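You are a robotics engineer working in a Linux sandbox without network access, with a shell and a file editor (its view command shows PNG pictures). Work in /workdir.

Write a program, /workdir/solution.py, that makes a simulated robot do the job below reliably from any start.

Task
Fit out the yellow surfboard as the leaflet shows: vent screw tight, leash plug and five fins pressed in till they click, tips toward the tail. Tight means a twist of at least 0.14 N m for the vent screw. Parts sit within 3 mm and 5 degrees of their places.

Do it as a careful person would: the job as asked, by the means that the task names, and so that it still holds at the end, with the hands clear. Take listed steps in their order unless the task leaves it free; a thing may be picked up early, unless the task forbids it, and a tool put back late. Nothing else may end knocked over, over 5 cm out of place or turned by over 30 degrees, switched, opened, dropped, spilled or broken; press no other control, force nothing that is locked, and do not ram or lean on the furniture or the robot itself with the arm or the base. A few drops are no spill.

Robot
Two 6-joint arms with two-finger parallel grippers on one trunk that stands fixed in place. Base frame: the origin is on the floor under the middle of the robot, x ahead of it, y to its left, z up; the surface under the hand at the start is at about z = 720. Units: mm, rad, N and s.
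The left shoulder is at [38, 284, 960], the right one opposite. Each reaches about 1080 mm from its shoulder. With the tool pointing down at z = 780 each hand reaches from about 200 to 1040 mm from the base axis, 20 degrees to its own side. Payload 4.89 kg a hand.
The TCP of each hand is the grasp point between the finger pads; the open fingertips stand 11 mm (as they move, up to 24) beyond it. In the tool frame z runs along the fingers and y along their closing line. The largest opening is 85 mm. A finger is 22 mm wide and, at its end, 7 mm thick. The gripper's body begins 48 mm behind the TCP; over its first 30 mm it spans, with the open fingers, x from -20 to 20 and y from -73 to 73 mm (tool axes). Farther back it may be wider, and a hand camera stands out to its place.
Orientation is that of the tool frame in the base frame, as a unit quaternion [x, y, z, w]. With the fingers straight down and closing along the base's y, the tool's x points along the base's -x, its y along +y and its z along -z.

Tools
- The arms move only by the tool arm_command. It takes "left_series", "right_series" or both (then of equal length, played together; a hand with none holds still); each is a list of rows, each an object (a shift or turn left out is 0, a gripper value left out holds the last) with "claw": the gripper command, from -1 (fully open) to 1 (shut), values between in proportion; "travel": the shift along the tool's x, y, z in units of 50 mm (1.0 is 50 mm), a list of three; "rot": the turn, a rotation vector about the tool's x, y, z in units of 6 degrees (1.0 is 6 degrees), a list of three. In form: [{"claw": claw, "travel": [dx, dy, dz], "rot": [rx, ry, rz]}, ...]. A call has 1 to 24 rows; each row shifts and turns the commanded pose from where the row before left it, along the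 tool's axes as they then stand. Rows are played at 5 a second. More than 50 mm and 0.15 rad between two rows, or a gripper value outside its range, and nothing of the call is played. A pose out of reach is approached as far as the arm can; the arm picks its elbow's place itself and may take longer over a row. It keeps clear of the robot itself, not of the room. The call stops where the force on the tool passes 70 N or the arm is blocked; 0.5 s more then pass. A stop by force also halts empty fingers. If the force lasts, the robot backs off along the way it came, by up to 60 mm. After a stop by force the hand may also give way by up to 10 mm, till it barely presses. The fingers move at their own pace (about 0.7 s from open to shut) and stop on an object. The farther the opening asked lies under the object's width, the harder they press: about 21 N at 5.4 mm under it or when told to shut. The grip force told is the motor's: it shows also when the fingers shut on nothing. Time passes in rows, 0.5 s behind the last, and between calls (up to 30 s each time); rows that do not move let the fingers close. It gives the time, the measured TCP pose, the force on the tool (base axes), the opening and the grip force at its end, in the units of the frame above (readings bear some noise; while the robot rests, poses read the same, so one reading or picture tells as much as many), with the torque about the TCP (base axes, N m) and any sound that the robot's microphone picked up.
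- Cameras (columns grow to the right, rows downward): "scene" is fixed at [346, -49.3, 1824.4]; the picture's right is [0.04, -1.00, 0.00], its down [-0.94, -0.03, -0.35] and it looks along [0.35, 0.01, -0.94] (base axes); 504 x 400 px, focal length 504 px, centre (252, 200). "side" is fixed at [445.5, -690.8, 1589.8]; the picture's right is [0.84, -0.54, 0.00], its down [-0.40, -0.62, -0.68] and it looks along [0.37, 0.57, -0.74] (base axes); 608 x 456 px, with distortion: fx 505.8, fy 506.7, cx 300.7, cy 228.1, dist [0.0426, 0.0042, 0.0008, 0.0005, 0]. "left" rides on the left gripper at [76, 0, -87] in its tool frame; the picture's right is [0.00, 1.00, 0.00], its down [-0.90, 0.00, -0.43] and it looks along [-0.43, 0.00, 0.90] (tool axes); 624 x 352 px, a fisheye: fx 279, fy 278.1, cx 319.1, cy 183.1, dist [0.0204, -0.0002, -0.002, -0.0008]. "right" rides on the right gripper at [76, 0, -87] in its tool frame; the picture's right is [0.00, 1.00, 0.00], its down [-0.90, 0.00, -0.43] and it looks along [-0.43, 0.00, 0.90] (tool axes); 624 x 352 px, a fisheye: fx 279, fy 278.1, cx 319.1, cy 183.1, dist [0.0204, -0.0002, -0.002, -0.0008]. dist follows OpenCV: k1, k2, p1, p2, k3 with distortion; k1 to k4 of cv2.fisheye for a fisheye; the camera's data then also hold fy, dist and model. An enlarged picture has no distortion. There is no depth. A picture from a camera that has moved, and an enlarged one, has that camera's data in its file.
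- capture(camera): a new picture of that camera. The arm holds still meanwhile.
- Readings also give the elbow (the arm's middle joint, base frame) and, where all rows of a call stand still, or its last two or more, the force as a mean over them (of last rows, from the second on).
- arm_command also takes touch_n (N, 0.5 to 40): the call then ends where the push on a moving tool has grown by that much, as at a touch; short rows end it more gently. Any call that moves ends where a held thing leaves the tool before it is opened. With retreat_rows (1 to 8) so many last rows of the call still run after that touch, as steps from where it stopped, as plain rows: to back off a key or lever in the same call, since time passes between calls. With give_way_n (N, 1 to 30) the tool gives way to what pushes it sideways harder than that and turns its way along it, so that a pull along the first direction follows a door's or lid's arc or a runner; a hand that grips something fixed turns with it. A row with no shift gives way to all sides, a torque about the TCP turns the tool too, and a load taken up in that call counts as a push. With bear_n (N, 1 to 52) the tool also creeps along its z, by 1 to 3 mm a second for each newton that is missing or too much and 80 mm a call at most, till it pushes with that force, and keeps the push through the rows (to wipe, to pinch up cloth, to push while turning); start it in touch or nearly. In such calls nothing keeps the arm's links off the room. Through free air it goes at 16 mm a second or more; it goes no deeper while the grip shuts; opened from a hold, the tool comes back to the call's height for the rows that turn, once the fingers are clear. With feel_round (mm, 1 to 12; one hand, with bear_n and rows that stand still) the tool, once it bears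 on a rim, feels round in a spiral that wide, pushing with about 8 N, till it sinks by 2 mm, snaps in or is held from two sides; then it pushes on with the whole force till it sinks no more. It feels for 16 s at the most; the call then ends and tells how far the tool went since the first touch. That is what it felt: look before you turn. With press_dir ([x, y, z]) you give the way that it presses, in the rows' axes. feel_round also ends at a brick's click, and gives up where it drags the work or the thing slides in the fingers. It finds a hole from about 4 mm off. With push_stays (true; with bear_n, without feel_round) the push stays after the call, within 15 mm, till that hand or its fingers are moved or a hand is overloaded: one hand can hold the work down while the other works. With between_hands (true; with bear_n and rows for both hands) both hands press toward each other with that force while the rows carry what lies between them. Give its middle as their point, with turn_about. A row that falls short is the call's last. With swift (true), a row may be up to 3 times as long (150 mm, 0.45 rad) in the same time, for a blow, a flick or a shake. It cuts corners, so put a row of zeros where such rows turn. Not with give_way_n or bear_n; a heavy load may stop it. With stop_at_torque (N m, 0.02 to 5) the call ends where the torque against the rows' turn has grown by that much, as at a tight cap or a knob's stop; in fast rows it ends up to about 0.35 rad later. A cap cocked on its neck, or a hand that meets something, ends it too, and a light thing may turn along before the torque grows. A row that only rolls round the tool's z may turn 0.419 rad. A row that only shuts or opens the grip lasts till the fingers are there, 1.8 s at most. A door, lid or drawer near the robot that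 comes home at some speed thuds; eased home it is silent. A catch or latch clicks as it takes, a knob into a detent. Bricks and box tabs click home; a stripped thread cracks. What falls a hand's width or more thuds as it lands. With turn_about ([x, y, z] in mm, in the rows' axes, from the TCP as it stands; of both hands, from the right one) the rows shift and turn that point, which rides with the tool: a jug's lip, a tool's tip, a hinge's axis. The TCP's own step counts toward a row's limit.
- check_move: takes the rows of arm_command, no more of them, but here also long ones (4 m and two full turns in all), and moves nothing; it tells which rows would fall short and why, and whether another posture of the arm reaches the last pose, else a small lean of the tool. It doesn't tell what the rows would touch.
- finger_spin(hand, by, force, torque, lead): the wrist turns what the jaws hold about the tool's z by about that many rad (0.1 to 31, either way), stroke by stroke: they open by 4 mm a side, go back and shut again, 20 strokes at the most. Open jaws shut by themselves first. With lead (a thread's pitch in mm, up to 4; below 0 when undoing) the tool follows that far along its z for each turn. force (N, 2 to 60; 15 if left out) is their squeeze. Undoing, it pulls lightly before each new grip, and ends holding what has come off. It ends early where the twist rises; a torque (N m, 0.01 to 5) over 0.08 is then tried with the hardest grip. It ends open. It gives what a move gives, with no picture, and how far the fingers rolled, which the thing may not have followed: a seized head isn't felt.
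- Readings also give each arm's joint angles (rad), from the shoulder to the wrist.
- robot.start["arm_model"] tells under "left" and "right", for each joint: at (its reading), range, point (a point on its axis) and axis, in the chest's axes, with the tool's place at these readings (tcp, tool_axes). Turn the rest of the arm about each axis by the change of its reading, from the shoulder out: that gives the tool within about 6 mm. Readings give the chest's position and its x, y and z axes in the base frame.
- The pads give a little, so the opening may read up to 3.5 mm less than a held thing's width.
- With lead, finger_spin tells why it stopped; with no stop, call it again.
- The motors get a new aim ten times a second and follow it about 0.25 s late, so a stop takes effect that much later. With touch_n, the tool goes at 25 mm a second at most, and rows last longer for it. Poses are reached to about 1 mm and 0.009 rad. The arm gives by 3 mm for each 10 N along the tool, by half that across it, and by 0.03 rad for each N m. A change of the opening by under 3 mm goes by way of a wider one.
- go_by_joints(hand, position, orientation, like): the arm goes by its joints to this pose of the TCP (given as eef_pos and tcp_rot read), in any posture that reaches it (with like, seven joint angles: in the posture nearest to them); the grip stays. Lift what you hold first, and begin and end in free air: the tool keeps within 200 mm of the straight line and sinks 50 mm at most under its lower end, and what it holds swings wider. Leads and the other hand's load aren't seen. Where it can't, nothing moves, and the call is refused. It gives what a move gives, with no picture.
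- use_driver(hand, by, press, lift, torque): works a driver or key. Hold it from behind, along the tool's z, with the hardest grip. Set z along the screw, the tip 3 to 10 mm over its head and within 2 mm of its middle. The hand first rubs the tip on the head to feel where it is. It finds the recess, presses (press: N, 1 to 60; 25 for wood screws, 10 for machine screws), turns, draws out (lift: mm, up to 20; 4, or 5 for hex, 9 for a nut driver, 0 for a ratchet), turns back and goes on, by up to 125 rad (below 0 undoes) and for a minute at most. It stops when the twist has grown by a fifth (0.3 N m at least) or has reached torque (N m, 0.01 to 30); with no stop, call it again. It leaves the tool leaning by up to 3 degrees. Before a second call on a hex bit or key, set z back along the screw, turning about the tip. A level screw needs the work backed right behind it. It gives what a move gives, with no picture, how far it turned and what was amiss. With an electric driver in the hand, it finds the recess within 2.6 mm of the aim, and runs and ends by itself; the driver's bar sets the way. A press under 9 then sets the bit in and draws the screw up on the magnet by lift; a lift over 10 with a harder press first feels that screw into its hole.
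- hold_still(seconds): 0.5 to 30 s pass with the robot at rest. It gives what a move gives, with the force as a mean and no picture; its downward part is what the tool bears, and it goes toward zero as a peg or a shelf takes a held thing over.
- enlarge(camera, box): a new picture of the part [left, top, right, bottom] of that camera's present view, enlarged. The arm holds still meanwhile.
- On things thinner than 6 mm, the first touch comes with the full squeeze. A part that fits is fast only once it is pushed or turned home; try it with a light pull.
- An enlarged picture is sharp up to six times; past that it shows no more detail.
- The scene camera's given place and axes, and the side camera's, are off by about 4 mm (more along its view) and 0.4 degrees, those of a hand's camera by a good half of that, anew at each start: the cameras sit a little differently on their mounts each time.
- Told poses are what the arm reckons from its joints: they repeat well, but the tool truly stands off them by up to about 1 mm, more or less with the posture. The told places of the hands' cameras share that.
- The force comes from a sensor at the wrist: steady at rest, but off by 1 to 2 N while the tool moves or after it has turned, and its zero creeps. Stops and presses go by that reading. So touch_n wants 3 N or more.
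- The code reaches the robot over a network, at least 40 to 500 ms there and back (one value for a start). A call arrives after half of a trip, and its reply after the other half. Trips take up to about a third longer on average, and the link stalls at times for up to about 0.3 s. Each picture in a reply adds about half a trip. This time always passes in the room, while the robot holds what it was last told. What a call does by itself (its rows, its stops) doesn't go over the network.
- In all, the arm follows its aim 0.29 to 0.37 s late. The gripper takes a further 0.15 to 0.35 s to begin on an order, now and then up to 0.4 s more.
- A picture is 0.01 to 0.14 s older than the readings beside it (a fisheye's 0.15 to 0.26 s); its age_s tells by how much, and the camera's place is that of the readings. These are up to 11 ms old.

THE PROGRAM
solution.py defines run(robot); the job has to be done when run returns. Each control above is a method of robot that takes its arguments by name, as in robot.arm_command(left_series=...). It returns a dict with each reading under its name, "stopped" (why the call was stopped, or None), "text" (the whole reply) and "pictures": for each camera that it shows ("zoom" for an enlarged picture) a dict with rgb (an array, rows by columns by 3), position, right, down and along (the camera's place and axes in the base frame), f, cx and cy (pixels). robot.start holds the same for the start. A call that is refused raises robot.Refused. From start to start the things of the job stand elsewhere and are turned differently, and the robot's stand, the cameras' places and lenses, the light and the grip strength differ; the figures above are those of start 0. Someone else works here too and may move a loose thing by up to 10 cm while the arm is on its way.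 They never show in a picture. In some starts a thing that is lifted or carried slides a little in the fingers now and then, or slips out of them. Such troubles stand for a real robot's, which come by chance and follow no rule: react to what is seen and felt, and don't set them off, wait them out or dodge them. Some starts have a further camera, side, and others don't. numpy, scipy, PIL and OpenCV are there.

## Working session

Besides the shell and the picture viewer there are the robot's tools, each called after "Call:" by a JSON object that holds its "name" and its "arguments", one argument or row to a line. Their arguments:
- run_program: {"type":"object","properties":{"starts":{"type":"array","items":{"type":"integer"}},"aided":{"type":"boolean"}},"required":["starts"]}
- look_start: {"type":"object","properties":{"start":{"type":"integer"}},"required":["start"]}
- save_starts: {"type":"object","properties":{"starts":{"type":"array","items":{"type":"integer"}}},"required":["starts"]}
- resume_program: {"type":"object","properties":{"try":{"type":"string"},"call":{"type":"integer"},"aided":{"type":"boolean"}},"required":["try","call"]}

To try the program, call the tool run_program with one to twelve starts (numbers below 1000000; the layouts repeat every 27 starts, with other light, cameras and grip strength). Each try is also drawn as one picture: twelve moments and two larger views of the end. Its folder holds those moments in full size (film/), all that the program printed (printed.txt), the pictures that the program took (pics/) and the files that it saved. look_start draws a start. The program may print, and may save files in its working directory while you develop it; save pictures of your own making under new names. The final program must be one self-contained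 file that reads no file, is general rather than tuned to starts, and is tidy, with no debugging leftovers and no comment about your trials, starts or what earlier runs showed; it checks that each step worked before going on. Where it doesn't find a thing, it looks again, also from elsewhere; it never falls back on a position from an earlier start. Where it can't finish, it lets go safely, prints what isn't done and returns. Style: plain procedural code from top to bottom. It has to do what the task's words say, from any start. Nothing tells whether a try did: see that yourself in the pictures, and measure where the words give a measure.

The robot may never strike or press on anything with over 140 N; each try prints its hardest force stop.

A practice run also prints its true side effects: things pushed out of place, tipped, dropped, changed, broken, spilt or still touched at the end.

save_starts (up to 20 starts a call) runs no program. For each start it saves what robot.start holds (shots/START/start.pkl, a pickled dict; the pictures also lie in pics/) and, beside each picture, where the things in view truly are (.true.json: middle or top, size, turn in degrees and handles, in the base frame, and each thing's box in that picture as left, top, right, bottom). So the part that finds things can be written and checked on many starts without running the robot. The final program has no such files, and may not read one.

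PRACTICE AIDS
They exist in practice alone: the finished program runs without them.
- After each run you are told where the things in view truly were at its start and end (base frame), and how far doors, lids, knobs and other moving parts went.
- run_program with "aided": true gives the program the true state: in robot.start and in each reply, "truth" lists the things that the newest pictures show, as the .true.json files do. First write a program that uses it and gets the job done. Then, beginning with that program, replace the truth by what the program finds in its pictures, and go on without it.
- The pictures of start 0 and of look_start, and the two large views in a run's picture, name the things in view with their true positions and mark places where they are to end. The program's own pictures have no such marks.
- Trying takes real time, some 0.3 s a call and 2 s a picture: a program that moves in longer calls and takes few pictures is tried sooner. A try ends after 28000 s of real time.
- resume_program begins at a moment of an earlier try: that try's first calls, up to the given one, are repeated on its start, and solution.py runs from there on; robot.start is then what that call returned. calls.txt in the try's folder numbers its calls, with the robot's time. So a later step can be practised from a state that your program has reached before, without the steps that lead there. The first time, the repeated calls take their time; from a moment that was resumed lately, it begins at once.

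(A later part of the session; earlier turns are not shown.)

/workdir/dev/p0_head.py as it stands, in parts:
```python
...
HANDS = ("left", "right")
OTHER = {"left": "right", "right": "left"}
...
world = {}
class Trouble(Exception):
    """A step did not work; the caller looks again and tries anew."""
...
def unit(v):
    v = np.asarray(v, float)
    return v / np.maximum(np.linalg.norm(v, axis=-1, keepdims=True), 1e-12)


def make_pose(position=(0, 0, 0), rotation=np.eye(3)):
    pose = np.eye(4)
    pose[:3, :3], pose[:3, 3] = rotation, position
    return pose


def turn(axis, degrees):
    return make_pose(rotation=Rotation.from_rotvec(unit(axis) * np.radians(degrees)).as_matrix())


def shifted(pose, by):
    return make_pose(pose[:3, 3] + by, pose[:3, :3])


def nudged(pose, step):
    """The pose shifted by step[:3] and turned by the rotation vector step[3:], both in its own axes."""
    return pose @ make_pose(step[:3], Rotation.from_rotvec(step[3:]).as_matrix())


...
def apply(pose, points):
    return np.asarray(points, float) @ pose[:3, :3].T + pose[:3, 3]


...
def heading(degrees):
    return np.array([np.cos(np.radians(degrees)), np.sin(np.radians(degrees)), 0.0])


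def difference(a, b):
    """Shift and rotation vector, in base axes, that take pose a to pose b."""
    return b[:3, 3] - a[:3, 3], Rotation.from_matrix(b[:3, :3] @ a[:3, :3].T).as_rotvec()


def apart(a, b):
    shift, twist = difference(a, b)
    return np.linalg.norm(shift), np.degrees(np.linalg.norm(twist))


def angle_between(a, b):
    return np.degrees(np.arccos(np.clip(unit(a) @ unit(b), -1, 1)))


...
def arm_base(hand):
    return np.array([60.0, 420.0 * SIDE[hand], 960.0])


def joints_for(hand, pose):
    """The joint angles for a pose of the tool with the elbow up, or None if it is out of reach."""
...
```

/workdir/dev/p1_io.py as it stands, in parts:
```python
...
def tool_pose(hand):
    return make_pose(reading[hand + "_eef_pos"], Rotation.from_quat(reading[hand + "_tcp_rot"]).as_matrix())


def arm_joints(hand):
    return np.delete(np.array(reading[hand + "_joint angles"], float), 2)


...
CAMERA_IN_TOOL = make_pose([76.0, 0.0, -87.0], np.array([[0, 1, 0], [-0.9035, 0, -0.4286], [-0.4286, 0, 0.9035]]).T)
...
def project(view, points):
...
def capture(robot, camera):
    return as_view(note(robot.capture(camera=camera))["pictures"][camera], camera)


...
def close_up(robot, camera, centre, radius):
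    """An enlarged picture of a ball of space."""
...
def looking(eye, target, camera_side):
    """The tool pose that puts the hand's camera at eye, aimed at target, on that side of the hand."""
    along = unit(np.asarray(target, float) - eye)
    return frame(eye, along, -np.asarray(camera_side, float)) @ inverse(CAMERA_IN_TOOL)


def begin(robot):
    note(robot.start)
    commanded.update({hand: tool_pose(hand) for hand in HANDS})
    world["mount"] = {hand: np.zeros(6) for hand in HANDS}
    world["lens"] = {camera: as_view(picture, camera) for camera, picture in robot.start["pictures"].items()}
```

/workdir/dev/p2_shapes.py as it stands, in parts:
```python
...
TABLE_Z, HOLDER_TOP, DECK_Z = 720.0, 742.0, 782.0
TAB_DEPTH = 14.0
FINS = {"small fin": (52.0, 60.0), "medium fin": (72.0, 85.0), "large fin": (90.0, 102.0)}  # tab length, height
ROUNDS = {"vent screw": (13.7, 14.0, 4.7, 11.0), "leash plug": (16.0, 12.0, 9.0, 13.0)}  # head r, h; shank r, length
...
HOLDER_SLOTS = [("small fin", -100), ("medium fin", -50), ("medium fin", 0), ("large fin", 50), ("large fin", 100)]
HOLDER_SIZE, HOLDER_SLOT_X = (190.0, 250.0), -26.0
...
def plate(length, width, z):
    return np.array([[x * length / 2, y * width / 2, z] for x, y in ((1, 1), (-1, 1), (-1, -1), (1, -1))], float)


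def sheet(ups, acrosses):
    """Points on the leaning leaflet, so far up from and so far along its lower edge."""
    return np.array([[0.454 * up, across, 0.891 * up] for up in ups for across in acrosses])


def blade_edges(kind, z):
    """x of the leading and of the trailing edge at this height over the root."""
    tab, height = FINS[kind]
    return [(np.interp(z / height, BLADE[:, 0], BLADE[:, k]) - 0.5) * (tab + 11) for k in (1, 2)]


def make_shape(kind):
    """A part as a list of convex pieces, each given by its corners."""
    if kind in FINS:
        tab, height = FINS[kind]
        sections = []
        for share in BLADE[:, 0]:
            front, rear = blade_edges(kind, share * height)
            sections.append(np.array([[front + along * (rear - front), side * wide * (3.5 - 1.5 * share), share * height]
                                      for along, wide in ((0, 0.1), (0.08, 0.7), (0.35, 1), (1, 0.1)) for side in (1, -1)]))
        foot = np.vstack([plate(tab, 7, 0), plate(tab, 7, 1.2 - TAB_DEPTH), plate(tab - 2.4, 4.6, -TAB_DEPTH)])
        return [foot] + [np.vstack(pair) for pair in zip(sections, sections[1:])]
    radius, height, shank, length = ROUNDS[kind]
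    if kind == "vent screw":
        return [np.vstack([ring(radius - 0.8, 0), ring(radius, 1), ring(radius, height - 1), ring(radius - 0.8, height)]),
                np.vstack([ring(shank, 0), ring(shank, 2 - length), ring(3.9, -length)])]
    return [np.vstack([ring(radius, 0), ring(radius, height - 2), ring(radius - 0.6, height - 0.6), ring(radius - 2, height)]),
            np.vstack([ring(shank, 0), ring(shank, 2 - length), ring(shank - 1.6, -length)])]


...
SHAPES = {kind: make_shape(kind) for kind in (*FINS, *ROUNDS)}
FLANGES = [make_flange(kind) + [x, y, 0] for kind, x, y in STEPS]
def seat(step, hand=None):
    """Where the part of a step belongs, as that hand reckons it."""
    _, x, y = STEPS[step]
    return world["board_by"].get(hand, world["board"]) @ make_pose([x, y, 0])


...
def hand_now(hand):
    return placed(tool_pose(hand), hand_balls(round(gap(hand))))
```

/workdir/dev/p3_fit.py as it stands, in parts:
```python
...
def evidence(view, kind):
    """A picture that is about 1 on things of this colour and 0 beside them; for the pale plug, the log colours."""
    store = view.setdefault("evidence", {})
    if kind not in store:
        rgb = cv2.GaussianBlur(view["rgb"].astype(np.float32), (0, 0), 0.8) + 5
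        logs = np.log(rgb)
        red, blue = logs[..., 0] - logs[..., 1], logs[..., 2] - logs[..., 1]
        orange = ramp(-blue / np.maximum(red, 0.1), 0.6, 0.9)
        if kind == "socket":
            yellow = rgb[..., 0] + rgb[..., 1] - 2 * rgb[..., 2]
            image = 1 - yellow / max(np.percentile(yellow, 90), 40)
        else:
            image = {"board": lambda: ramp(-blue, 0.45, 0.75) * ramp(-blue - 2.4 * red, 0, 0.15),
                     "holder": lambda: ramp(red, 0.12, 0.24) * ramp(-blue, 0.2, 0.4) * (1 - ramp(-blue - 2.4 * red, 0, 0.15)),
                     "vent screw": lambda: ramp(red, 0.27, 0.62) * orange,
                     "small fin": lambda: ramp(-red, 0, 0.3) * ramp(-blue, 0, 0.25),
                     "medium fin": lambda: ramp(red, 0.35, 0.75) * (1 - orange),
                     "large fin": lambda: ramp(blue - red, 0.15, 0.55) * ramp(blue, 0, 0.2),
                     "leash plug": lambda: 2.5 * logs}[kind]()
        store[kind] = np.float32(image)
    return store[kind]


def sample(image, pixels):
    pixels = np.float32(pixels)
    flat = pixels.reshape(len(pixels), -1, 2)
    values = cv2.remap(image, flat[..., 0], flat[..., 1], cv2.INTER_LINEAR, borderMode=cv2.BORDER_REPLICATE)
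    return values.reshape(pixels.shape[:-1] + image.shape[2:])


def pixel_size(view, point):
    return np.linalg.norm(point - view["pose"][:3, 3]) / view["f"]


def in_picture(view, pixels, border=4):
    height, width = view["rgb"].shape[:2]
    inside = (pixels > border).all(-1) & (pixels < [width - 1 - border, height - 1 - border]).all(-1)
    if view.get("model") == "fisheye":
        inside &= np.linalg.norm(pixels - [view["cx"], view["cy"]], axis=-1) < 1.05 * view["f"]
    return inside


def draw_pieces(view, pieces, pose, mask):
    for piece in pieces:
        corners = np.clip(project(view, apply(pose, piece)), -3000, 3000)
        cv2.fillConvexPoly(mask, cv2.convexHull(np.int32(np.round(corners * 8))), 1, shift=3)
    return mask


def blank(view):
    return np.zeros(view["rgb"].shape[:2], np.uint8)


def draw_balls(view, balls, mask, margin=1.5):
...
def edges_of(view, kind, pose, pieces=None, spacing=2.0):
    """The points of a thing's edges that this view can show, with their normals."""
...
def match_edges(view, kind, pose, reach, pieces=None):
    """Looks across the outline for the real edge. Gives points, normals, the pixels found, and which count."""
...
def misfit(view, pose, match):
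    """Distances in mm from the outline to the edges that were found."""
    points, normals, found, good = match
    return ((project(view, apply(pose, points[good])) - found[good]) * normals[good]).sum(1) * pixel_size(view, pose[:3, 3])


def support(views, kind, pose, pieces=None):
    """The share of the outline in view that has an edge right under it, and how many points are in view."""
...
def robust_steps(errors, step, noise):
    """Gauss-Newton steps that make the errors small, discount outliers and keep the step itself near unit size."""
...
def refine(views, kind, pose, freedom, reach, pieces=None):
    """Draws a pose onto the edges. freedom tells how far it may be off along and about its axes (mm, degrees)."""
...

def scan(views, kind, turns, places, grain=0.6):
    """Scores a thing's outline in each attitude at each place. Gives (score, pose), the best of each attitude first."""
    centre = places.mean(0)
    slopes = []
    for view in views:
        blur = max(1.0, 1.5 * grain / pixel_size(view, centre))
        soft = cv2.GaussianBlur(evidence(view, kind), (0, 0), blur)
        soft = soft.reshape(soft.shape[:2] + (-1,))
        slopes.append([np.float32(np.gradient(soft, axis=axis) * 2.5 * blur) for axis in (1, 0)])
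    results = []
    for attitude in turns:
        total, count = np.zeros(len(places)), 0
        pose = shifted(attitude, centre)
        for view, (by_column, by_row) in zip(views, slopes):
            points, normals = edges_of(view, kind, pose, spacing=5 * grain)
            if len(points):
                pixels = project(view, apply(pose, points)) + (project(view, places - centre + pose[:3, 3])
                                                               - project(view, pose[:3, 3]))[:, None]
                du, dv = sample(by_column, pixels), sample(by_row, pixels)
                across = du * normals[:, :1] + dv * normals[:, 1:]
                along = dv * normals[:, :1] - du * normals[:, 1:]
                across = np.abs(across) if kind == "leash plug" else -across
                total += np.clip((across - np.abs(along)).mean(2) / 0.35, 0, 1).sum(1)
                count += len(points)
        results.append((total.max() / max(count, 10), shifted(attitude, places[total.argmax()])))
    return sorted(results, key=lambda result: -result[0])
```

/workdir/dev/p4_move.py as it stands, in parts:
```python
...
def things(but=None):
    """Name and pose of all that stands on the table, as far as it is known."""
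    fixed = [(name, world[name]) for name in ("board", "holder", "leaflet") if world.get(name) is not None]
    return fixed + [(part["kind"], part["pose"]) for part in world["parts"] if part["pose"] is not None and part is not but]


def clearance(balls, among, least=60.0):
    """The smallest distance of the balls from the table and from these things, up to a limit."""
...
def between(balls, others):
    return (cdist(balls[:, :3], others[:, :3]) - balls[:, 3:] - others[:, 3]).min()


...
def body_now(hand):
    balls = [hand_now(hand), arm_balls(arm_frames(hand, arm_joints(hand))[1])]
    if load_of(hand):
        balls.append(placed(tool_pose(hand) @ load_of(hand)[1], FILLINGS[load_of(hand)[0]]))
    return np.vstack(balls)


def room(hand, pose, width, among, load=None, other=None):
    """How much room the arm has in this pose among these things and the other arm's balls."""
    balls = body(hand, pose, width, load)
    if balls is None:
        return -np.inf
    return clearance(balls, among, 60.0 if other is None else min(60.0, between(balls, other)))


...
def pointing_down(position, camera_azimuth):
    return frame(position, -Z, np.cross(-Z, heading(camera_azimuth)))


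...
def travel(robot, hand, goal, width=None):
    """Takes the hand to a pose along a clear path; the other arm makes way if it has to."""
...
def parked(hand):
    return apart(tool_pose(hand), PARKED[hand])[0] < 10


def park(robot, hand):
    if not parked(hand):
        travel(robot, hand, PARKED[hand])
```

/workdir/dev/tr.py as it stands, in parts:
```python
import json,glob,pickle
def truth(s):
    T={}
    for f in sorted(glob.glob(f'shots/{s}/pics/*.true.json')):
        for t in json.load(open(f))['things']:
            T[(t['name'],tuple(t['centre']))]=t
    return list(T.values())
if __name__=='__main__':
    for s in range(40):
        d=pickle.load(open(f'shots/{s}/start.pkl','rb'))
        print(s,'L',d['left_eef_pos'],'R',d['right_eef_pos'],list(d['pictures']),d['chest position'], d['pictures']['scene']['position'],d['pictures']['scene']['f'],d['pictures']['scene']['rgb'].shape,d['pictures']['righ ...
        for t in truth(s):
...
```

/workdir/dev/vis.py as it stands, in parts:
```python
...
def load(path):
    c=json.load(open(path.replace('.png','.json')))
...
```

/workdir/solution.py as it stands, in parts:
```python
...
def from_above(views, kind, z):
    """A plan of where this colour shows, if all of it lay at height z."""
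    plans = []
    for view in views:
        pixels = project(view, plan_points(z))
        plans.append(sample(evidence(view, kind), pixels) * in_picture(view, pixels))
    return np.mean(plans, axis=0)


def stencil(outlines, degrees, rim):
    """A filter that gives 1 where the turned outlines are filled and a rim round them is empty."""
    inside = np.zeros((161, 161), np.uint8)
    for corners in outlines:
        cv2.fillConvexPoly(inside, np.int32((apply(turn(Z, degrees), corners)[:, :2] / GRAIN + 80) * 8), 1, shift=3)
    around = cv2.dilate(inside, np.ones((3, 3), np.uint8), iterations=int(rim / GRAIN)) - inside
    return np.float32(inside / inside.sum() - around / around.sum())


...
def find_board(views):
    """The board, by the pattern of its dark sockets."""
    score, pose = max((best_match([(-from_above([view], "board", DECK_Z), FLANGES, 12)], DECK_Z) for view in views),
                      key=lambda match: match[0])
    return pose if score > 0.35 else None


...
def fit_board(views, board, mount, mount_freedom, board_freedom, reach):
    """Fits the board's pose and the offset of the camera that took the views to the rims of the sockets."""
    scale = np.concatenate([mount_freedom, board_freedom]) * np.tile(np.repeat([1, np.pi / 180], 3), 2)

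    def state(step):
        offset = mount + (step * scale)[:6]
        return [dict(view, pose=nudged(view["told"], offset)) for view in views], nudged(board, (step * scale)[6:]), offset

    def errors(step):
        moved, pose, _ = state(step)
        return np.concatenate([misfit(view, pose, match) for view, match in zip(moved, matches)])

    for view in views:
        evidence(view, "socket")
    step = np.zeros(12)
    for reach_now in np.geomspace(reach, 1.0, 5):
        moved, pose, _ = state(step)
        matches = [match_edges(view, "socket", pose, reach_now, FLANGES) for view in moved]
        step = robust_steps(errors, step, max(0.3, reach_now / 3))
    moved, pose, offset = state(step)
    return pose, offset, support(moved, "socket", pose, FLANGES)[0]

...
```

View /workdir/dev/m1.png

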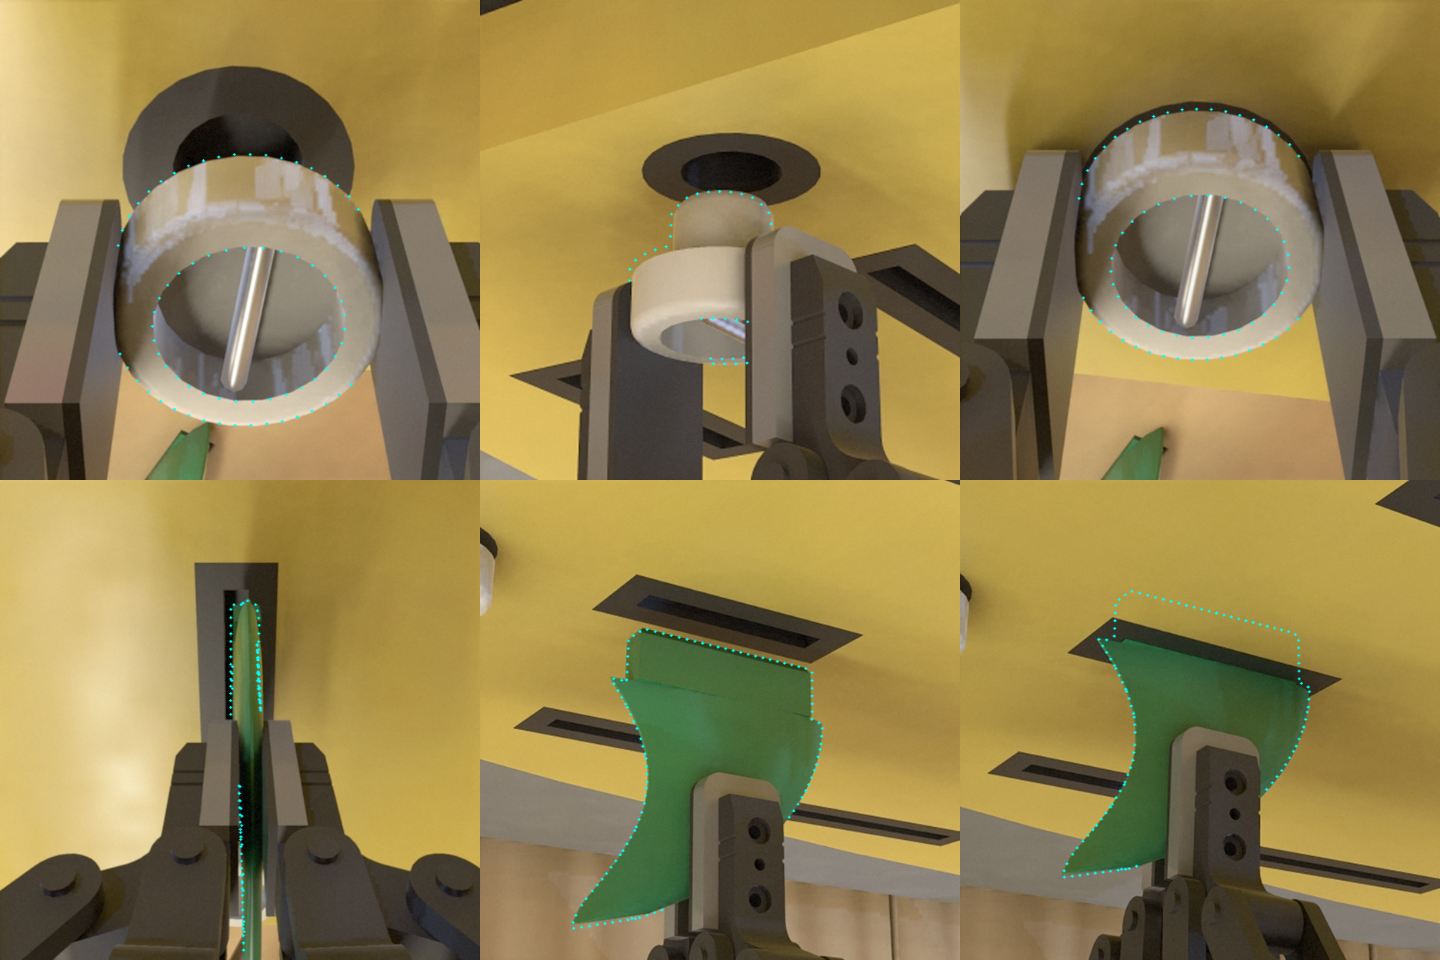

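```bash
cd /workdir; python3 - <<'E'
p='/workdir/dev/p3_fit.py'; s=open(p).read()
s=s.replace('''                     "leash plug": lambda: 2.5 * logs}[kind]()''','''                     "leash plug": lambda: 2.5 * logs,
                     "pale": lambda: 2 * logs.min(axis=2)}[kind]()''')
open(p,'w').write(s)
E
cat > dev/p5_find.py <<'E'


# ---------------------------------------------------------------- finding the board, the holder and the leaflet

GRAIN = 5.0
PLAN = np.stack(np.meshgrid(np.arange(420, 1220, GRAIN), np.arange(-560, 640, GRAIN), [0.0]), -1)[:, :, 0]
LOOKOUTS = [("right", 640, -220), ("left", 640, 180), ("right", 800, -200), ("left", 800, 120), ("right", 700, 0)]


def overviews(robot):
    """Pictures of the whole table, from one place after another."""
    for hand in HANDS:
        park(robot, hand)
    for camera in world["lens"]:
        if camera not in HANDS:
            yield capture(robot, camera)
    for hand, x, y in LOOKOUTS:
        park(robot, OTHER[hand])
        travel(robot, hand, pointing_down([x, y, 1060], 180) @ turn(Y, -20), 85)
        yield capture(robot, hand)


def from_above(view, kind, z):
    """A plan of where this colour shows, if all of it lay at height z."""
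    pixels = project(view, PLAN + z * Z)
    return sample(evidence(view, kind), pixels) * in_picture(view, pixels)


def stencil(outlines, degrees, rim):
    """A filter that gives 1 where the turned outlines are filled and a rim round them is empty."""
    half = int((max(np.linalg.norm(corners, axis=1).max() for corners in outlines) + 1.5 * rim) / GRAIN)
    inside = np.zeros((2 * half + 1, 2 * half + 1), np.uint8)
    for corners in outlines:
        cv2.fillConvexPoly(inside, np.int32((apply(turn(Z, degrees), corners)[:, :2] / GRAIN + half) * 8), 1, shift=3)
    around = cv2.dilate(inside, np.ones((3, 3), np.uint8), iterations=int(rim / GRAIN)) - inside
    return np.float32(inside / inside.sum() - around / around.sum())


def best_match(layers, z, needed):
    """The pose at which the layers (plan, outlines, rim, weight) match best, if they match well enough."""
    def score_at(degrees):
        scores = sum(weight * cv2.filter2D(plan, -1, stencil(outlines, degrees, rim), borderType=cv2.BORDER_CONSTANT)
                     for plan, outlines, rim, weight in layers) / sum(layer[3] for layer in layers)
        return scores.max(), degrees, np.unravel_index(scores.argmax(), scores.shape)

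    rough = max(score_at(degrees) for degrees in range(-180, 180, 6))[1]
    score, degrees, cell = max(score_at(degrees) for degrees in range(rough - 4, rough + 5))
    return shifted(turn(Z, degrees), PLAN[cell] + z * Z) if score > needed else None


def find_board(view):
    """The board, by the pattern of its dark sockets."""
    return best_match([(-from_above(view, "board", DECK_Z), FLANGES, 10, 1)], DECK_Z, 0.35)


def slot_in_holder(index):
    return make_pose([HOLDER_SLOT_X, HOLDER_SLOTS[index][1], 0])


def find_holder(view):
    """The holder, by its wood and the row of coloured fins that are still in it."""
    wood, layers = from_above(view, "holder", HOLDER_TOP), []
    for kind, (tab, height) in FINS.items():
        outlines = [apply(slot_in_holder(part["slot"]), plate(0.8 * tab, 16, 0))
                    for part in world["parts"] if part["kind"] == kind and part["slot"] is not None]
        if outlines:
            layers.append((from_above(view, kind, HOLDER_TOP + 0.3 * height), outlines, 60, 1))
            wood = np.maximum(wood, from_above(view, kind, HOLDER_TOP))
    return best_match(layers + [(wood, [plate(*HOLDER_SIZE, 0)], 15, 3)], HOLDER_TOP, 0.45)


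def find_leaflet(view):
    """The leaflet, by the pale rim of its sheet."""
    def rim(out):
        ups, acrosses = np.linspace(20, 277, 7), np.linspace(-190, 190, 11)
        return np.vstack([sheet([-out], acrosses), sheet(ups, [-210 - out, 210 + out]), sheet([297 + out], acrosses[::2])])

    places = PLAN[::2, 80::2].reshape(-1, 1, 3) + TABLE_Z * Z
    pale, best = cv2.GaussianBlur(evidence(view, "pale"), (0, 0), 1.5), (0.3, None)
    for degrees in range(-39, 40, 3):
        inner, outer = (project(view, places + apply(turn(Z, degrees), rim(out))) for out in (-9, 10))
        steps = np.clip(sample(pale, inner) - sample(pale, outer), -1, 1) * in_picture(view, inner) * in_picture(view, outer)
        scores = steps.mean(1)
        if scores.max() > best[0]:
            best = scores.max(), shifted(turn(Z, degrees), places[scores.argmax(), 0])
    return best[1]


def set_holder(pose):
    world["holder"] = pose
    for part in world["parts"]:
        if part["slot"] is not None:
            part.update(pose=pose @ slot_in_holder(part["slot"]), sure=False)


def survey(robot):
    """Finds the large things, looking from more places until all are found."""
    for view in overviews(robot):
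        for name, find in (("board", find_board), ("holder", find_holder), ("leaflet", find_leaflet)):
            if world[name] is None:
                world[name] = find(view)
        if all(world[name] is not None for name in ("board", "holder", "leaflet")):
            break
    if world["board"] is None or world["holder"] is None:
        raise Trouble("the board or the fin holder is nowhere to be seen")
    set_holder(world["holder"])


# ---------------------------------------------------------------- calibrating the cameras on the board

def fit_board(views, board, mount, mount_freedom, board_freedom, reach):
    """Fits the board's pose and the offset of the camera that took the views to the rims of the sockets."""
    def state(step):
        offset = mount + (step * scale)[:6]
        return [dict(view, pose=nudged(view["told"], offset)) for view in views], nudged(board, (step * scale)[6:]), offset

    def errors(step):
        moved, pose, _ = state(step)
        return np.concatenate([misfit(view, pose, match) for view, match in zip(moved, matches)])

    scale = np.concatenate([mount_freedom, board_freedom]) * np.tile(np.repeat([1, np.pi / 180], 3), 2)
    for view in views:
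        evidence(view, "socket")
    step = np.zeros(12)
    for reach_now in np.geomspace(reach, 1.0, 5):
        moved, pose, _ = state(step)
        matches = [match_edges(view, "socket", pose, reach_now, FLANGES) for view in moved]
        step = robust_steps(errors, step, max(0.3, reach_now / 3))
    moved, pose, offset = state(step)
    return pose, offset, support(moved, "socket", pose, FLANGES)[0]


def calibrate(robot, hand):
    """Looks at the sockets from four sides, to learn how the hand's camera sits and where this arm finds the board."""
    target = apply(world["board"], [-130 if hand == "left" else -80, 0, 0])
    inward = unit((arm_base(hand) - target) * [1, 1, 0])
    home = np.degrees(np.arctan2(inward[1], inward[0]))
    views = []
    for azimuth, elevation in ((-70, 65), (0, 88), (0, 45), (70, 65)):
        toward = bearing(home + azimuth, elevation)
        poses = [looking(target + 240 * toward + nearer * inward, target, heading(home + azimuth)) for nearer in range(0, 250, 30)]
        poses = [pose for pose in poses if room(hand, pose, 85, things()) > 35]
        if poses:
            travel(robot, hand, poses[0], 85)
            views.append(capture(robot, hand))
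    for reach in (14, 25):
        board, mount, share = fit_board(views, world["board"], np.zeros(6), [3, 3, 3, 0.4, 0.4, 0.4], [10, 10, 1, 0.02, 0.02, 2], reach)
        if len(views) >= 3 and share > 0.6:
            world["board"], world["board_by"][hand], world["mount"][hand] = board, board, mount
            return
    raise Trouble(f"the {hand} camera cannot make out the sockets")
E
cat > dev/p6_locate.py <<'E'


# ---------------------------------------------------------------- finding and measuring the parts

LEANING = {"vent screw": 48, "leash plug": 60}  # tilt at which a round part rests on its head's rim and its shank


def middle(kind):
    return np.array([0, 0, 0.3 * FINS[kind][1] if kind in FINS else 3])


def extent(kind):
    return 0.62 * FINS[kind][1] + 17 if kind in FINS else 21


def surface_under(point):
    probe = np.array([[point[0], point[1], TABLE_Z + 15, 0]])
    for name, height in (("board", DECK_Z), ("holder", HOLDER_TOP)):
        if clearance(probe, [(name, world[name])]) < 0:
            return height
    return TABLE_Z


def resting(kind, attitude, place):
    """The part in this attitude, with its middle over the place and its lowest corner on it."""
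    shift = place - apply(attitude, middle(kind))
    shift[2] = place[2] - apply(attitude, np.vstack(SHAPES[kind]))[:, 2].min()
    return shifted(attitude, shift)


def in_sight(eye, point, among, robot_balls):
    distance = np.linalg.norm(eye - point)
    ray = np.column_stack([point + np.arange(6, distance - 30, 4)[:, None] * unit(eye - point),
                           np.zeros(len(np.arange(6, distance - 30, 4)))])
    return clearance(ray, among, 1.0) > 0 and between(ray, robot_balls) > 0


def cover(view, part):
    """Marks in a view what the robot and the other parts hide of this part, or could be taken for it."""
    mask = blank(view)
    for hand in HANDS:
        draw_balls(view, hand_now(hand), mask)
    eye = view["pose"][:3, 3]
    for other in world["parts"]:
        if other is not part and other["pose"] is not None and (other["fitted"] or other["slot"] is not None):
            nearer = np.linalg.norm(other["pose"][:3, 3] - eye) < np.linalg.norm(view["aim"] - eye)
            ahead = unit(other["pose"][:3, 3] - eye) @ view["pose"][:3, 2] > 0.7
            if ahead and (nearer or other["kind"] == part["kind"]):
                mask |= cv2.dilate(draw_pieces(view, SHAPES[other["kind"]], other["pose"], blank(view)), np.ones((7, 7)))
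    return dict(view, hidden=mask)


def look_at(robot, camera, part, centre, radius):
    return cover(dict(close_up(robot, camera, centre, radius), aim=centre), part)


def viewpoint(hand, points, part, distances, elevations, dislike):
    """The handiest pose from which the hand's camera has a free view of the points, or None."""
    target, now, options = points.mean(0), arm_joints(hand), []
    for distance, elevation, azimuth, side in product(distances, elevations, range(0, 360, 20), (0, 60, -60, 180)):
        toward = bearing(azimuth, elevation)
        pose = looking(target + distance * toward, target, apply(turn(toward, side), heading(azimuth)))
        joints = joints_for(hand, pose)
        if joints is not None and dislike(toward) < np.inf:
            options.append((0.5 * np.abs(joints - now).max() + dislike(toward) + distance / 400, len(options), pose))
    other, among = body_now(OTHER[hand]), things(but=part)
    for _, _, pose in sorted(options):
        eye = apply(pose, CAMERA_IN_TOOL[:3, 3])
        if room(hand, pose, 85, things(), None, other) > 30 and all(in_sight(eye, point, among, other) for point in points):
            return pose
    return None


def two_views(robot, part, centre, radius):
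    """Close pictures of a place from two directions, by whichever hand gets there."""
    def dislike(toward):
        angles = [angle_between(toward, view["pose"][:3, 3] - centre) for view in views]
        return np.inf if angles and min(angles) < 35 else sum(abs(angle - 60) / 100 for angle in angles)

    views = []
    for hand in sorted(HANDS, key=lambda hand: np.linalg.norm(centre - arm_base(hand)) - 100 * (hand == "left")):
        if np.linalg.norm(tool_pose(OTHER[hand])[:3, 3] - centre) < 350:
            park(robot, OTHER[hand])
        while len(views) < 2:
            pose = viewpoint(hand, centre[None], part, (170 + radius, 250 + radius), (45, 60, 75), dislike)
            if pose is None:
                break
            travel(robot, hand, pose, 85)
            views.append(look_at(robot, hand, part, centre, radius))
        if len(views) == 2:
            return views
    raise Trouble(f"no clear view of the {part['kind']}")


def candidates(view, part):
    """Places on the table, the holder or the deck where a view shows something like this part, the likeliest first."""
    kind, found = part["kind"], []
    size = (0.2 * FINS[kind][1] if kind in FINS else 8) / GRAIN
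    eye, among = view["pose"][:3, 3], things(but=part)
    robot_balls = np.vstack([body_now(hand) for hand in HANDS])
    for surface in (TABLE_Z, HOLDER_TOP, DECK_Z):
        pixels = project(view, PLAN + (surface + 12) * Z)
        plan = sample(evidence(view, "pale" if kind == "leash plug" else kind), pixels)
        around = ndimage.median_filter(plan, 13) if kind == "leash plug" else ndimage.grey_opening(plan, int(6 * size))
        blobs = cv2.GaussianBlur(plan - around, (0, 0), size) * in_picture(view, pixels)
        for cell in np.argwhere((blobs == ndimage.maximum_filter(blobs, 7)) & (blobs > 0.16)):
            place = PLAN[tuple(cell)] + (surface + 12) * Z
            if (surface_under(place) == surface and clearance(np.append(place, 0)[None], among) > 2
                    and in_sight(eye, place, among, robot_balls)):
                found.append((blobs[tuple(cell)], place))
    return sorted(found, key=lambda candidate: -candidate[0])


def round_guesses(views, kind, place):
    """Likely poses of a round part near a place: upright, upside down, leaning or lying."""
    ground = np.append(place[:2], surface_under(place))
    attitudes = [turn(Y, 0), turn(Y, 180)] + [turn(Z, azimuth) @ turn(Y, tilt)
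                                              for tilt in (25, LEANING[kind], 90, 135) for azimuth in range(0, 360, 24)]
    shifts = np.stack(np.meshgrid(np.arange(-21, 22, 1.5), np.arange(-21, 22, 1.5), [0]), -1).reshape(-1, 3)
    return [pose for _, pose in scan(views, kind, [resting(kind, attitude, ground) for attitude in attitudes], shifts, 1.0)[:6]]


def fin_guesses(views, kind, place):
    """Likely poses of a fin in any attitude near a place, by how its patch of colour is filled."""
    patches = []
    for view in views:
        count, labels, stats, centres = cv2.connectedComponentsWithStats(np.uint8(evidence(view, kind) > 0.4) & 1 - view["hidden"])
        if count < 2:
            return []
        off = np.linalg.norm(centres[1:] - project(view, place), axis=1) * pixel_size(view, place)
        best = 1 + np.argmax(stats[1:, 4] / (30 + off) ** 2)
        patches.append((cv2.GaussianBlur(np.float32(labels == best), (0, 0), 2 / pixel_size(view, place)), centres[best], stats[best, 4]))
    places = place + np.stack(np.meshgrid(*[np.arange(-60, 61, 3.0)] * 3), -1).reshape(-1, 3)
    centre = places[np.argmin(sum(((project(view, places) - patch[1]) ** 2).sum(1) for view, patch in zip(views, patches)))]
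    points, area = fin_area(kind, 0.1 * FINS[kind][1])
    turns = Rotation.random(12000, random_state=1).as_matrix()
    scores = np.zeros(len(turns))
    for view, (patch, _, pixels) in zip(views, patches):
        filled = sample(patch, project(view, centre + (points - points.mean(0)) @ turns.transpose(0, 2, 1))).mean(1)
        shown = area * (np.abs(turns[:, :, 1] @ unit(centre - view["pose"][:3, 3])) + 0.08)
        scores += filled * shown / ((1 - filled) * shown + pixels * pixel_size(view, centre) ** 2)
    guesses = []
    for index in np.argsort(-scores)[:200]:
        pose = make_pose(centre, turns[index]) @ make_pose(-points.mean(0))
        if all(apart(pose, guess)[1] > 20 for guess in guesses):
            guesses.append(pose)
    return guesses[:8]


def best_fit(views, kind, guesses, freedom, reach, pieces=None):
    """The share of the outline that the best of the refined guesses explains, and that pose."""
    poses = [refine(views, kind, guess, freedom, reach, pieces) for guess in guesses]
    shares = [hits * count / (count + 5) for hits, count in (support(views, kind, pose, pieces) for pose in poses)]
    return (max(shares), poses[int(np.argmax(shares))]) if poses else (0, None)


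def examine(robot, part, place):
    """Looks closely at a place. If the part is there, notes its pose and gives True."""
    kind = part["kind"]
    views = two_views(robot, part, place, extent(kind) + 25)
    if kind in FINS:
        share, pose = best_fit(views, kind, fin_guesses(views, kind, place), [15] * 6, 10)
    else:
        share, pose = best_fit(views, kind, round_guesses(views, kind, place), [4, 4, 4, 12, 12, 0.01], 3)
    if share > 0.55:
        part.update(pose=pose, sure=True)
    return share > 0.55


def examine_holder(robot):
    """Measures the fins that stand in the holder. Gives whether they all are where the holder is thought to be."""
    fins = [part for part in world["parts"] if part["slot"] is not None]
    centre = np.mean([part["pose"][:3, 3] for part in fins], axis=0) + 60 * Z
    return None


def locate(robot, part):
    """Finds a loose part: where it was last, then on what the hands' cameras show, then on overviews."""
    def pictures():
        for hand in HANDS:
            if not parked(hand):
                yield capture(robot, hand)
        yield from overviews(robot)

    tried = []
    if part["pose"] is not None:
        tried.append(apply(part["pose"], middle(part["kind"])))
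        if part["sure"] or examine(robot, part, tried[0]):
            return
    part["pose"] = None
    for view in pictures():
        for _, place in candidates(view, part)[:3]:
            if all(np.linalg.norm(place - old) > 20 for old in tried):
                tried.append(place)
                if examine(robot, part, place):
                    return
    raise Trouble(f"the {part['kind']} is nowhere to be seen")
E
python3 - <<'E'
p='/workdir/dev/p0_head.py'; s=open(p).read()
s=s.replace('''def difference(a, b):''','''def bearing(azimuth, elevation):
    return np.cos(np.radians(elevation)) * heading(azimuth) + np.sin(np.radians(elevation)) * Z


def difference(a, b):''')
open(p,'w').write(s)
p='/workdir/dev/p2_shapes.py'; s=open(p).read()
s=s.replace('''def make_shape(kind):''','''def fin_area(kind, spacing):
    """Evenly spread points on a fin's middle plane, and its area."""
    tab, height = FINS[kind]
    xs, zs = np.meshgrid(np.arange(-tab, tab, spacing), np.arange(spacing / 2 - TAB_DEPTH, height, spacing))
    front, rear = blade_edges(kind, zs)
    inside = np.where(zs > 0, (xs > front) & (xs < rear), np.abs(xs) < tab / 2)
    return np.stack([xs, 0 * xs, zs], -1)[inside], inside.sum() * spacing ** 2


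def make_shape(kind):''')
open(p,'w').write(s)
p='/workdir/dev/p1_io.py'; s=open(p).read()
s=s.replace('''    world["mount"] = {hand: np.zeros(6) for hand in HANDS}
''','''    world.update(board=None, holder=None, leaflet=None, board_by={}, holds=dict.fromkeys(HANDS),
                 mount={hand: np.zeros(6) for hand in HANDS})
    world["parts"] = [{"kind": kind, "slot": slot, "pose": None, "sure": False, "fitted": False}
                      for kind, slot in [(kind, None) for kind in ROUNDS] + [(kind, k) for k, (kind, _) in enumerate(HOLDER_SLOTS)]]
''')
open(p,'w').write(s)
p='/workdir/dev/p3_fit.py'; s=open(p).read()
old=s[s.index("def scan("):]
new='''def scan(views, kind, poses, shifts, grain):
    """Scores the outline of each pose under all these shifts. Gives each pose's best (score, pose), the best first."""
    slopes = []
    for view in views:
        blur = max(1.0, 1.5 * grain / pixel_size(view, poses[0][:3, 3]))
        soft = cv2.GaussianBlur(evidence(view, kind), (0, 0), blur)
        soft = soft.reshape(soft.shape[:2] + (-1,))
        slopes.append([np.float32(np.gradient(soft, axis=axis) * 2.5 * blur) for axis in (1, 0)])
    results = []
    for pose in poses:
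        total, count = np.zeros(len(shifts)), 0
        for view, (by_column, by_row) in zip(views, slopes):
            points, normals = edges_of(view, kind, pose, spacing=4 * grain)
            if len(points):
                moves = project(view, shifts + pose[:3, 3]) - project(view, pose[:3, 3])
                pixels = project(view, apply(pose, points)) + moves[:, None]
                du, dv = sample(by_column, pixels), sample(by_row, pixels)
                across = du * normals[:, :1] + dv * normals[:, 1:]
                along = dv * normals[:, :1] - du * normals[:, 1:]
                across = np.abs(across) if kind == "leash plug" else -across
                total += np.clip((across - np.abs(along)).mean(2) / 0.35, 0, 1).sum(1)
                count += len(points)
        results.append((total.max() / max(count, 10), shifted(pose, shifts[total.argmax()])))
    return sorted(results, key=lambda result: -result[0])
'''
open(p,'w').write(s.replace(old,new))
E
cat >> dev/lib.py <<'E'
class Fake:
    def __init__(s,n): s.start=pickle.load(open(f'/workdir/shots/{n}/start.pkl','rb'))
yaw=lambda T:round(np.degrees(np.arctan2(T[1,0],T[0,0])))
E
cat > dev/t9.py <<'E'
exec(open('/workdir/dev/lib.py').read())
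from tr import truth
os.chdir('/workdir'); out={}
for s in range(0,27):
    begin(Fake(s)); v=world['lens']['scene']; t=time.time()
    world['board']=find_board(v); h=find_holder(v); t1=time.time(); world['leaflet']=L=find_leaflet(v); t2=time.time()
    T={t['name']:t for t in truth(s)}
    if world['board'] is None or h is None: print(s,'none',world['board'] is None); continue
    set_holder(h)
    c=[[(round(float(a),2),*(p[:2]-T[q['kind']]['centre'][:2]).round().astype(int).tolist()) for a,p in candidates(v,q)[:3]] for q in world['parts'][:2]]
    print(s,None if L is None else (L[:2,3],yaw(L)),T.get('leaflet',{}).get('centre',''),c,round(t1-t,1),round(t2-t1,1),round(time.time()-t2,1))
    out[s]=L
pickle.dump(out,open('dev/leaf.pkl','wb'))
E
python3 dev/t9.py
```

```text
0 (array([1040., -260.]), 3)  [[(0.82, 4, 1), (0.23, -186, -99), (0.17, -116, -149)], [(0.85, -77, -134), (0.8, 83, 176), (0.56, -82, 671)]] 5.2 1.7 0.5
1 (array([1040.,  -30.]), 6)  [[(0.78, 11, 2), (0.23, -259, 42), (0.18, 216, -383)], [(1.31, -57, -433), (0.71, 93, -138), (0.68, 178, -433)]] 5.2 1.1 0.5
2 (array([960., -40.]), -3)  [[(0.73, -8, 0), (0.31, -178, 15), (0.26, -233, 0)], [(0.51, -7, 0), (0.31, 68, 400), (0.3, 73, -235)]] 5.1 1.4 0.5
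3 (array([ 970., -130.]), 3) [1062.0, -129.0, 853.0] [[(0.73, 1, 5), (0.19, 111, 775), (0.18, -74, 120)], [(1.2, -59, 363), (0.75, 111, -442), (0.62, 106, -482)]] 5.7 1.3 0.5
4 (array([1040., -110.]), 6)  [[(0.74, 6, -2), (0.34, 111, 213), (0.32, 161, 208)], [(0.65, 382, 309), (0.58, 202, 144), (0.52, -3, -6)]] 5.5 1.2 0.5
5 (array([ 980., -110.]), -6)  [[(0.71, 3, 2), (0.32, 423, -458), (0.26, -92, -428)], [(0.68, 4, 3), (0.59, 354, 288), (0.56, 139, 208)]] 5.6 1.3 0.5
6 none False
7 (array([1030.,  -70.]), 9)  [[(0.77, 1, 3), (0.34, 96, 83), (0.33, 151, 23)], [(0.61, 2, 175), (0.46, -203, 710), (0.33, 12, 10)]] 5.0 1.2 0.5
8 (array([1040., -140.]), 3)  [[(0.75, 5, -5), (0.24, -355, -310), (0.23, -210, 70)], [(0.68, -71, -112), (0.6, 34, 853), (0.45, -1, -12)]] 5.1 1.1 0.4
9 (array([1080., -120.]), -6)  [[(0.26, -7, -6)], [(0.58, 67, 262), (0.48, -8, -8), (0.42, 67, 212)]] 5.2 0.9 0.5
10 (array([ 950., -130.]), 0)  [[(0.45, -10, 3)], [(0.45, -54, -210), (0.41, -149, -185), (0.41, -9, -10)]] 6.9 1.3 0.5
11 (array([1020., -190.]), 6)  [[(0.79, -15, 10), (0.3, 245, -440), (0.23, 115, -365)], [(0.86, -120, -120), (0.65, 400, -215), (0.59, -90, -80)]] 5.9 1.5 0.5
12 (array([1000., -270.]), 9)  [[(0.65, 7, 1)], [(0.62, 0, -1), (0.54, -285, -281), (0.34, -190, 44)]] 6.1 1.3 0.4
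13 (array([1070., -230.]), 0)  [[(0.71, 7, 10), (0.25, 182, -175), (0.23, 147, -185)], [(0.61, 4, 6), (0.52, -171, -129), (0.42, -346, -484)]] 5.7 1.3 0.4
14 (array([1010., -220.]), 12)  [[(0.75, -9, -3), (0.32, -49, 142), (0.31, -69, 152)], [(0.54, -12, -7), (0.44, -257, -257), (0.4, -207, 48)]] 5.3 1.0 0.5
15 none True
16 (array([1000., -120.]), 6)  [[(0.79, 11, 4), (0.2, 196, -516)], [(0.57, 12, 7), (0.46, -13, -383), (0.44, 172, -103)]] 5.2 1.2 0.4
17 (array([ 990., -120.]), -12)  [[(0.78, 14, -11), (0.21, -161, 144), (0.17, 229, -241)], [(0.6, 5, -9), (0.4, 10, 166), (0.37, -45, 526)]] 5.5 1.1 0.4
18 (array([1040., -200.]), 3)  [[(0.6, -4, -12), (0.34, 201, -2), (0.32, 246, -22)], [(0.53, 255, -157), (0.44, -10, -12), (0.33, 335, -242)]] 5.8 1.3 0.5
19 (array([ 960., -150.]), 9)  [[(0.6, -1, 4), (0.26, 129, 4), (0.24, 184, -1)], [(0.74, -5, 2), (0.45, -225, 432), (0.32, -10, -43)]] 5.6 1.4 0.5
20 (array([1050., -140.]), 3)  [[(0.67, 0, -1), (0.3, 190, -186), (0.22, 165, -156)], [(1.03, 2, -3), (0.63, 202, 142), (0.52, -33, -93)]] 5.9 1.3 0.5
21 (array([1020., -200.]), 0)  [[(0.75, 1, 6), (0.31, 181, 26), (0.3, 106, 66)], [(0.56, -3, 9), (0.51, 212, -151), (0.32, 312, -206)]] 5.9 1.2 0.4
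22 (array([1060.,  -80.]), -3)  [[(0.57, 12, -14), (0.3, 197, 206), (0.3, 147, 186)], [(0.49, 8, -6), (0.3, 218, -36), (0.3, 13, -481)]] 5.8 1.2 0.5
23 (array([1030.,  -90.]), 3)  [[(0.77, -2, 4), (0.24, 258, -401), (0.22, 223, -366)], [(0.56, -3, 5), (0.4, 22, -195), (0.37, 92, 255)]] 5.1 1.1 0.4
24 (array([1000., -160.]), -3)  [[(0.63, 2, 1)], [(0.47, 0, 3), (0.29, -195, 483), (0.28, -195, -37)]] 5.4 1.3 0.5
25 (array([ 990., -120.]), 3)  [[(0.55, -9, -13), (0.18, 176, -93)], [(0.89, 10, -583), (0.87, -145, -583), (0.79, -105, -583)]] 5.8 1.0 0.4
26 (array([970., -30.]), -6)  [[(0.81, -2, -7), (0.32, -212, -72), (0.26, -157, -77)], [(0.34, 62, 143), (0.32, -33, 188), (0.31, 212, -172)]] 5.3 1.0 0.5
```

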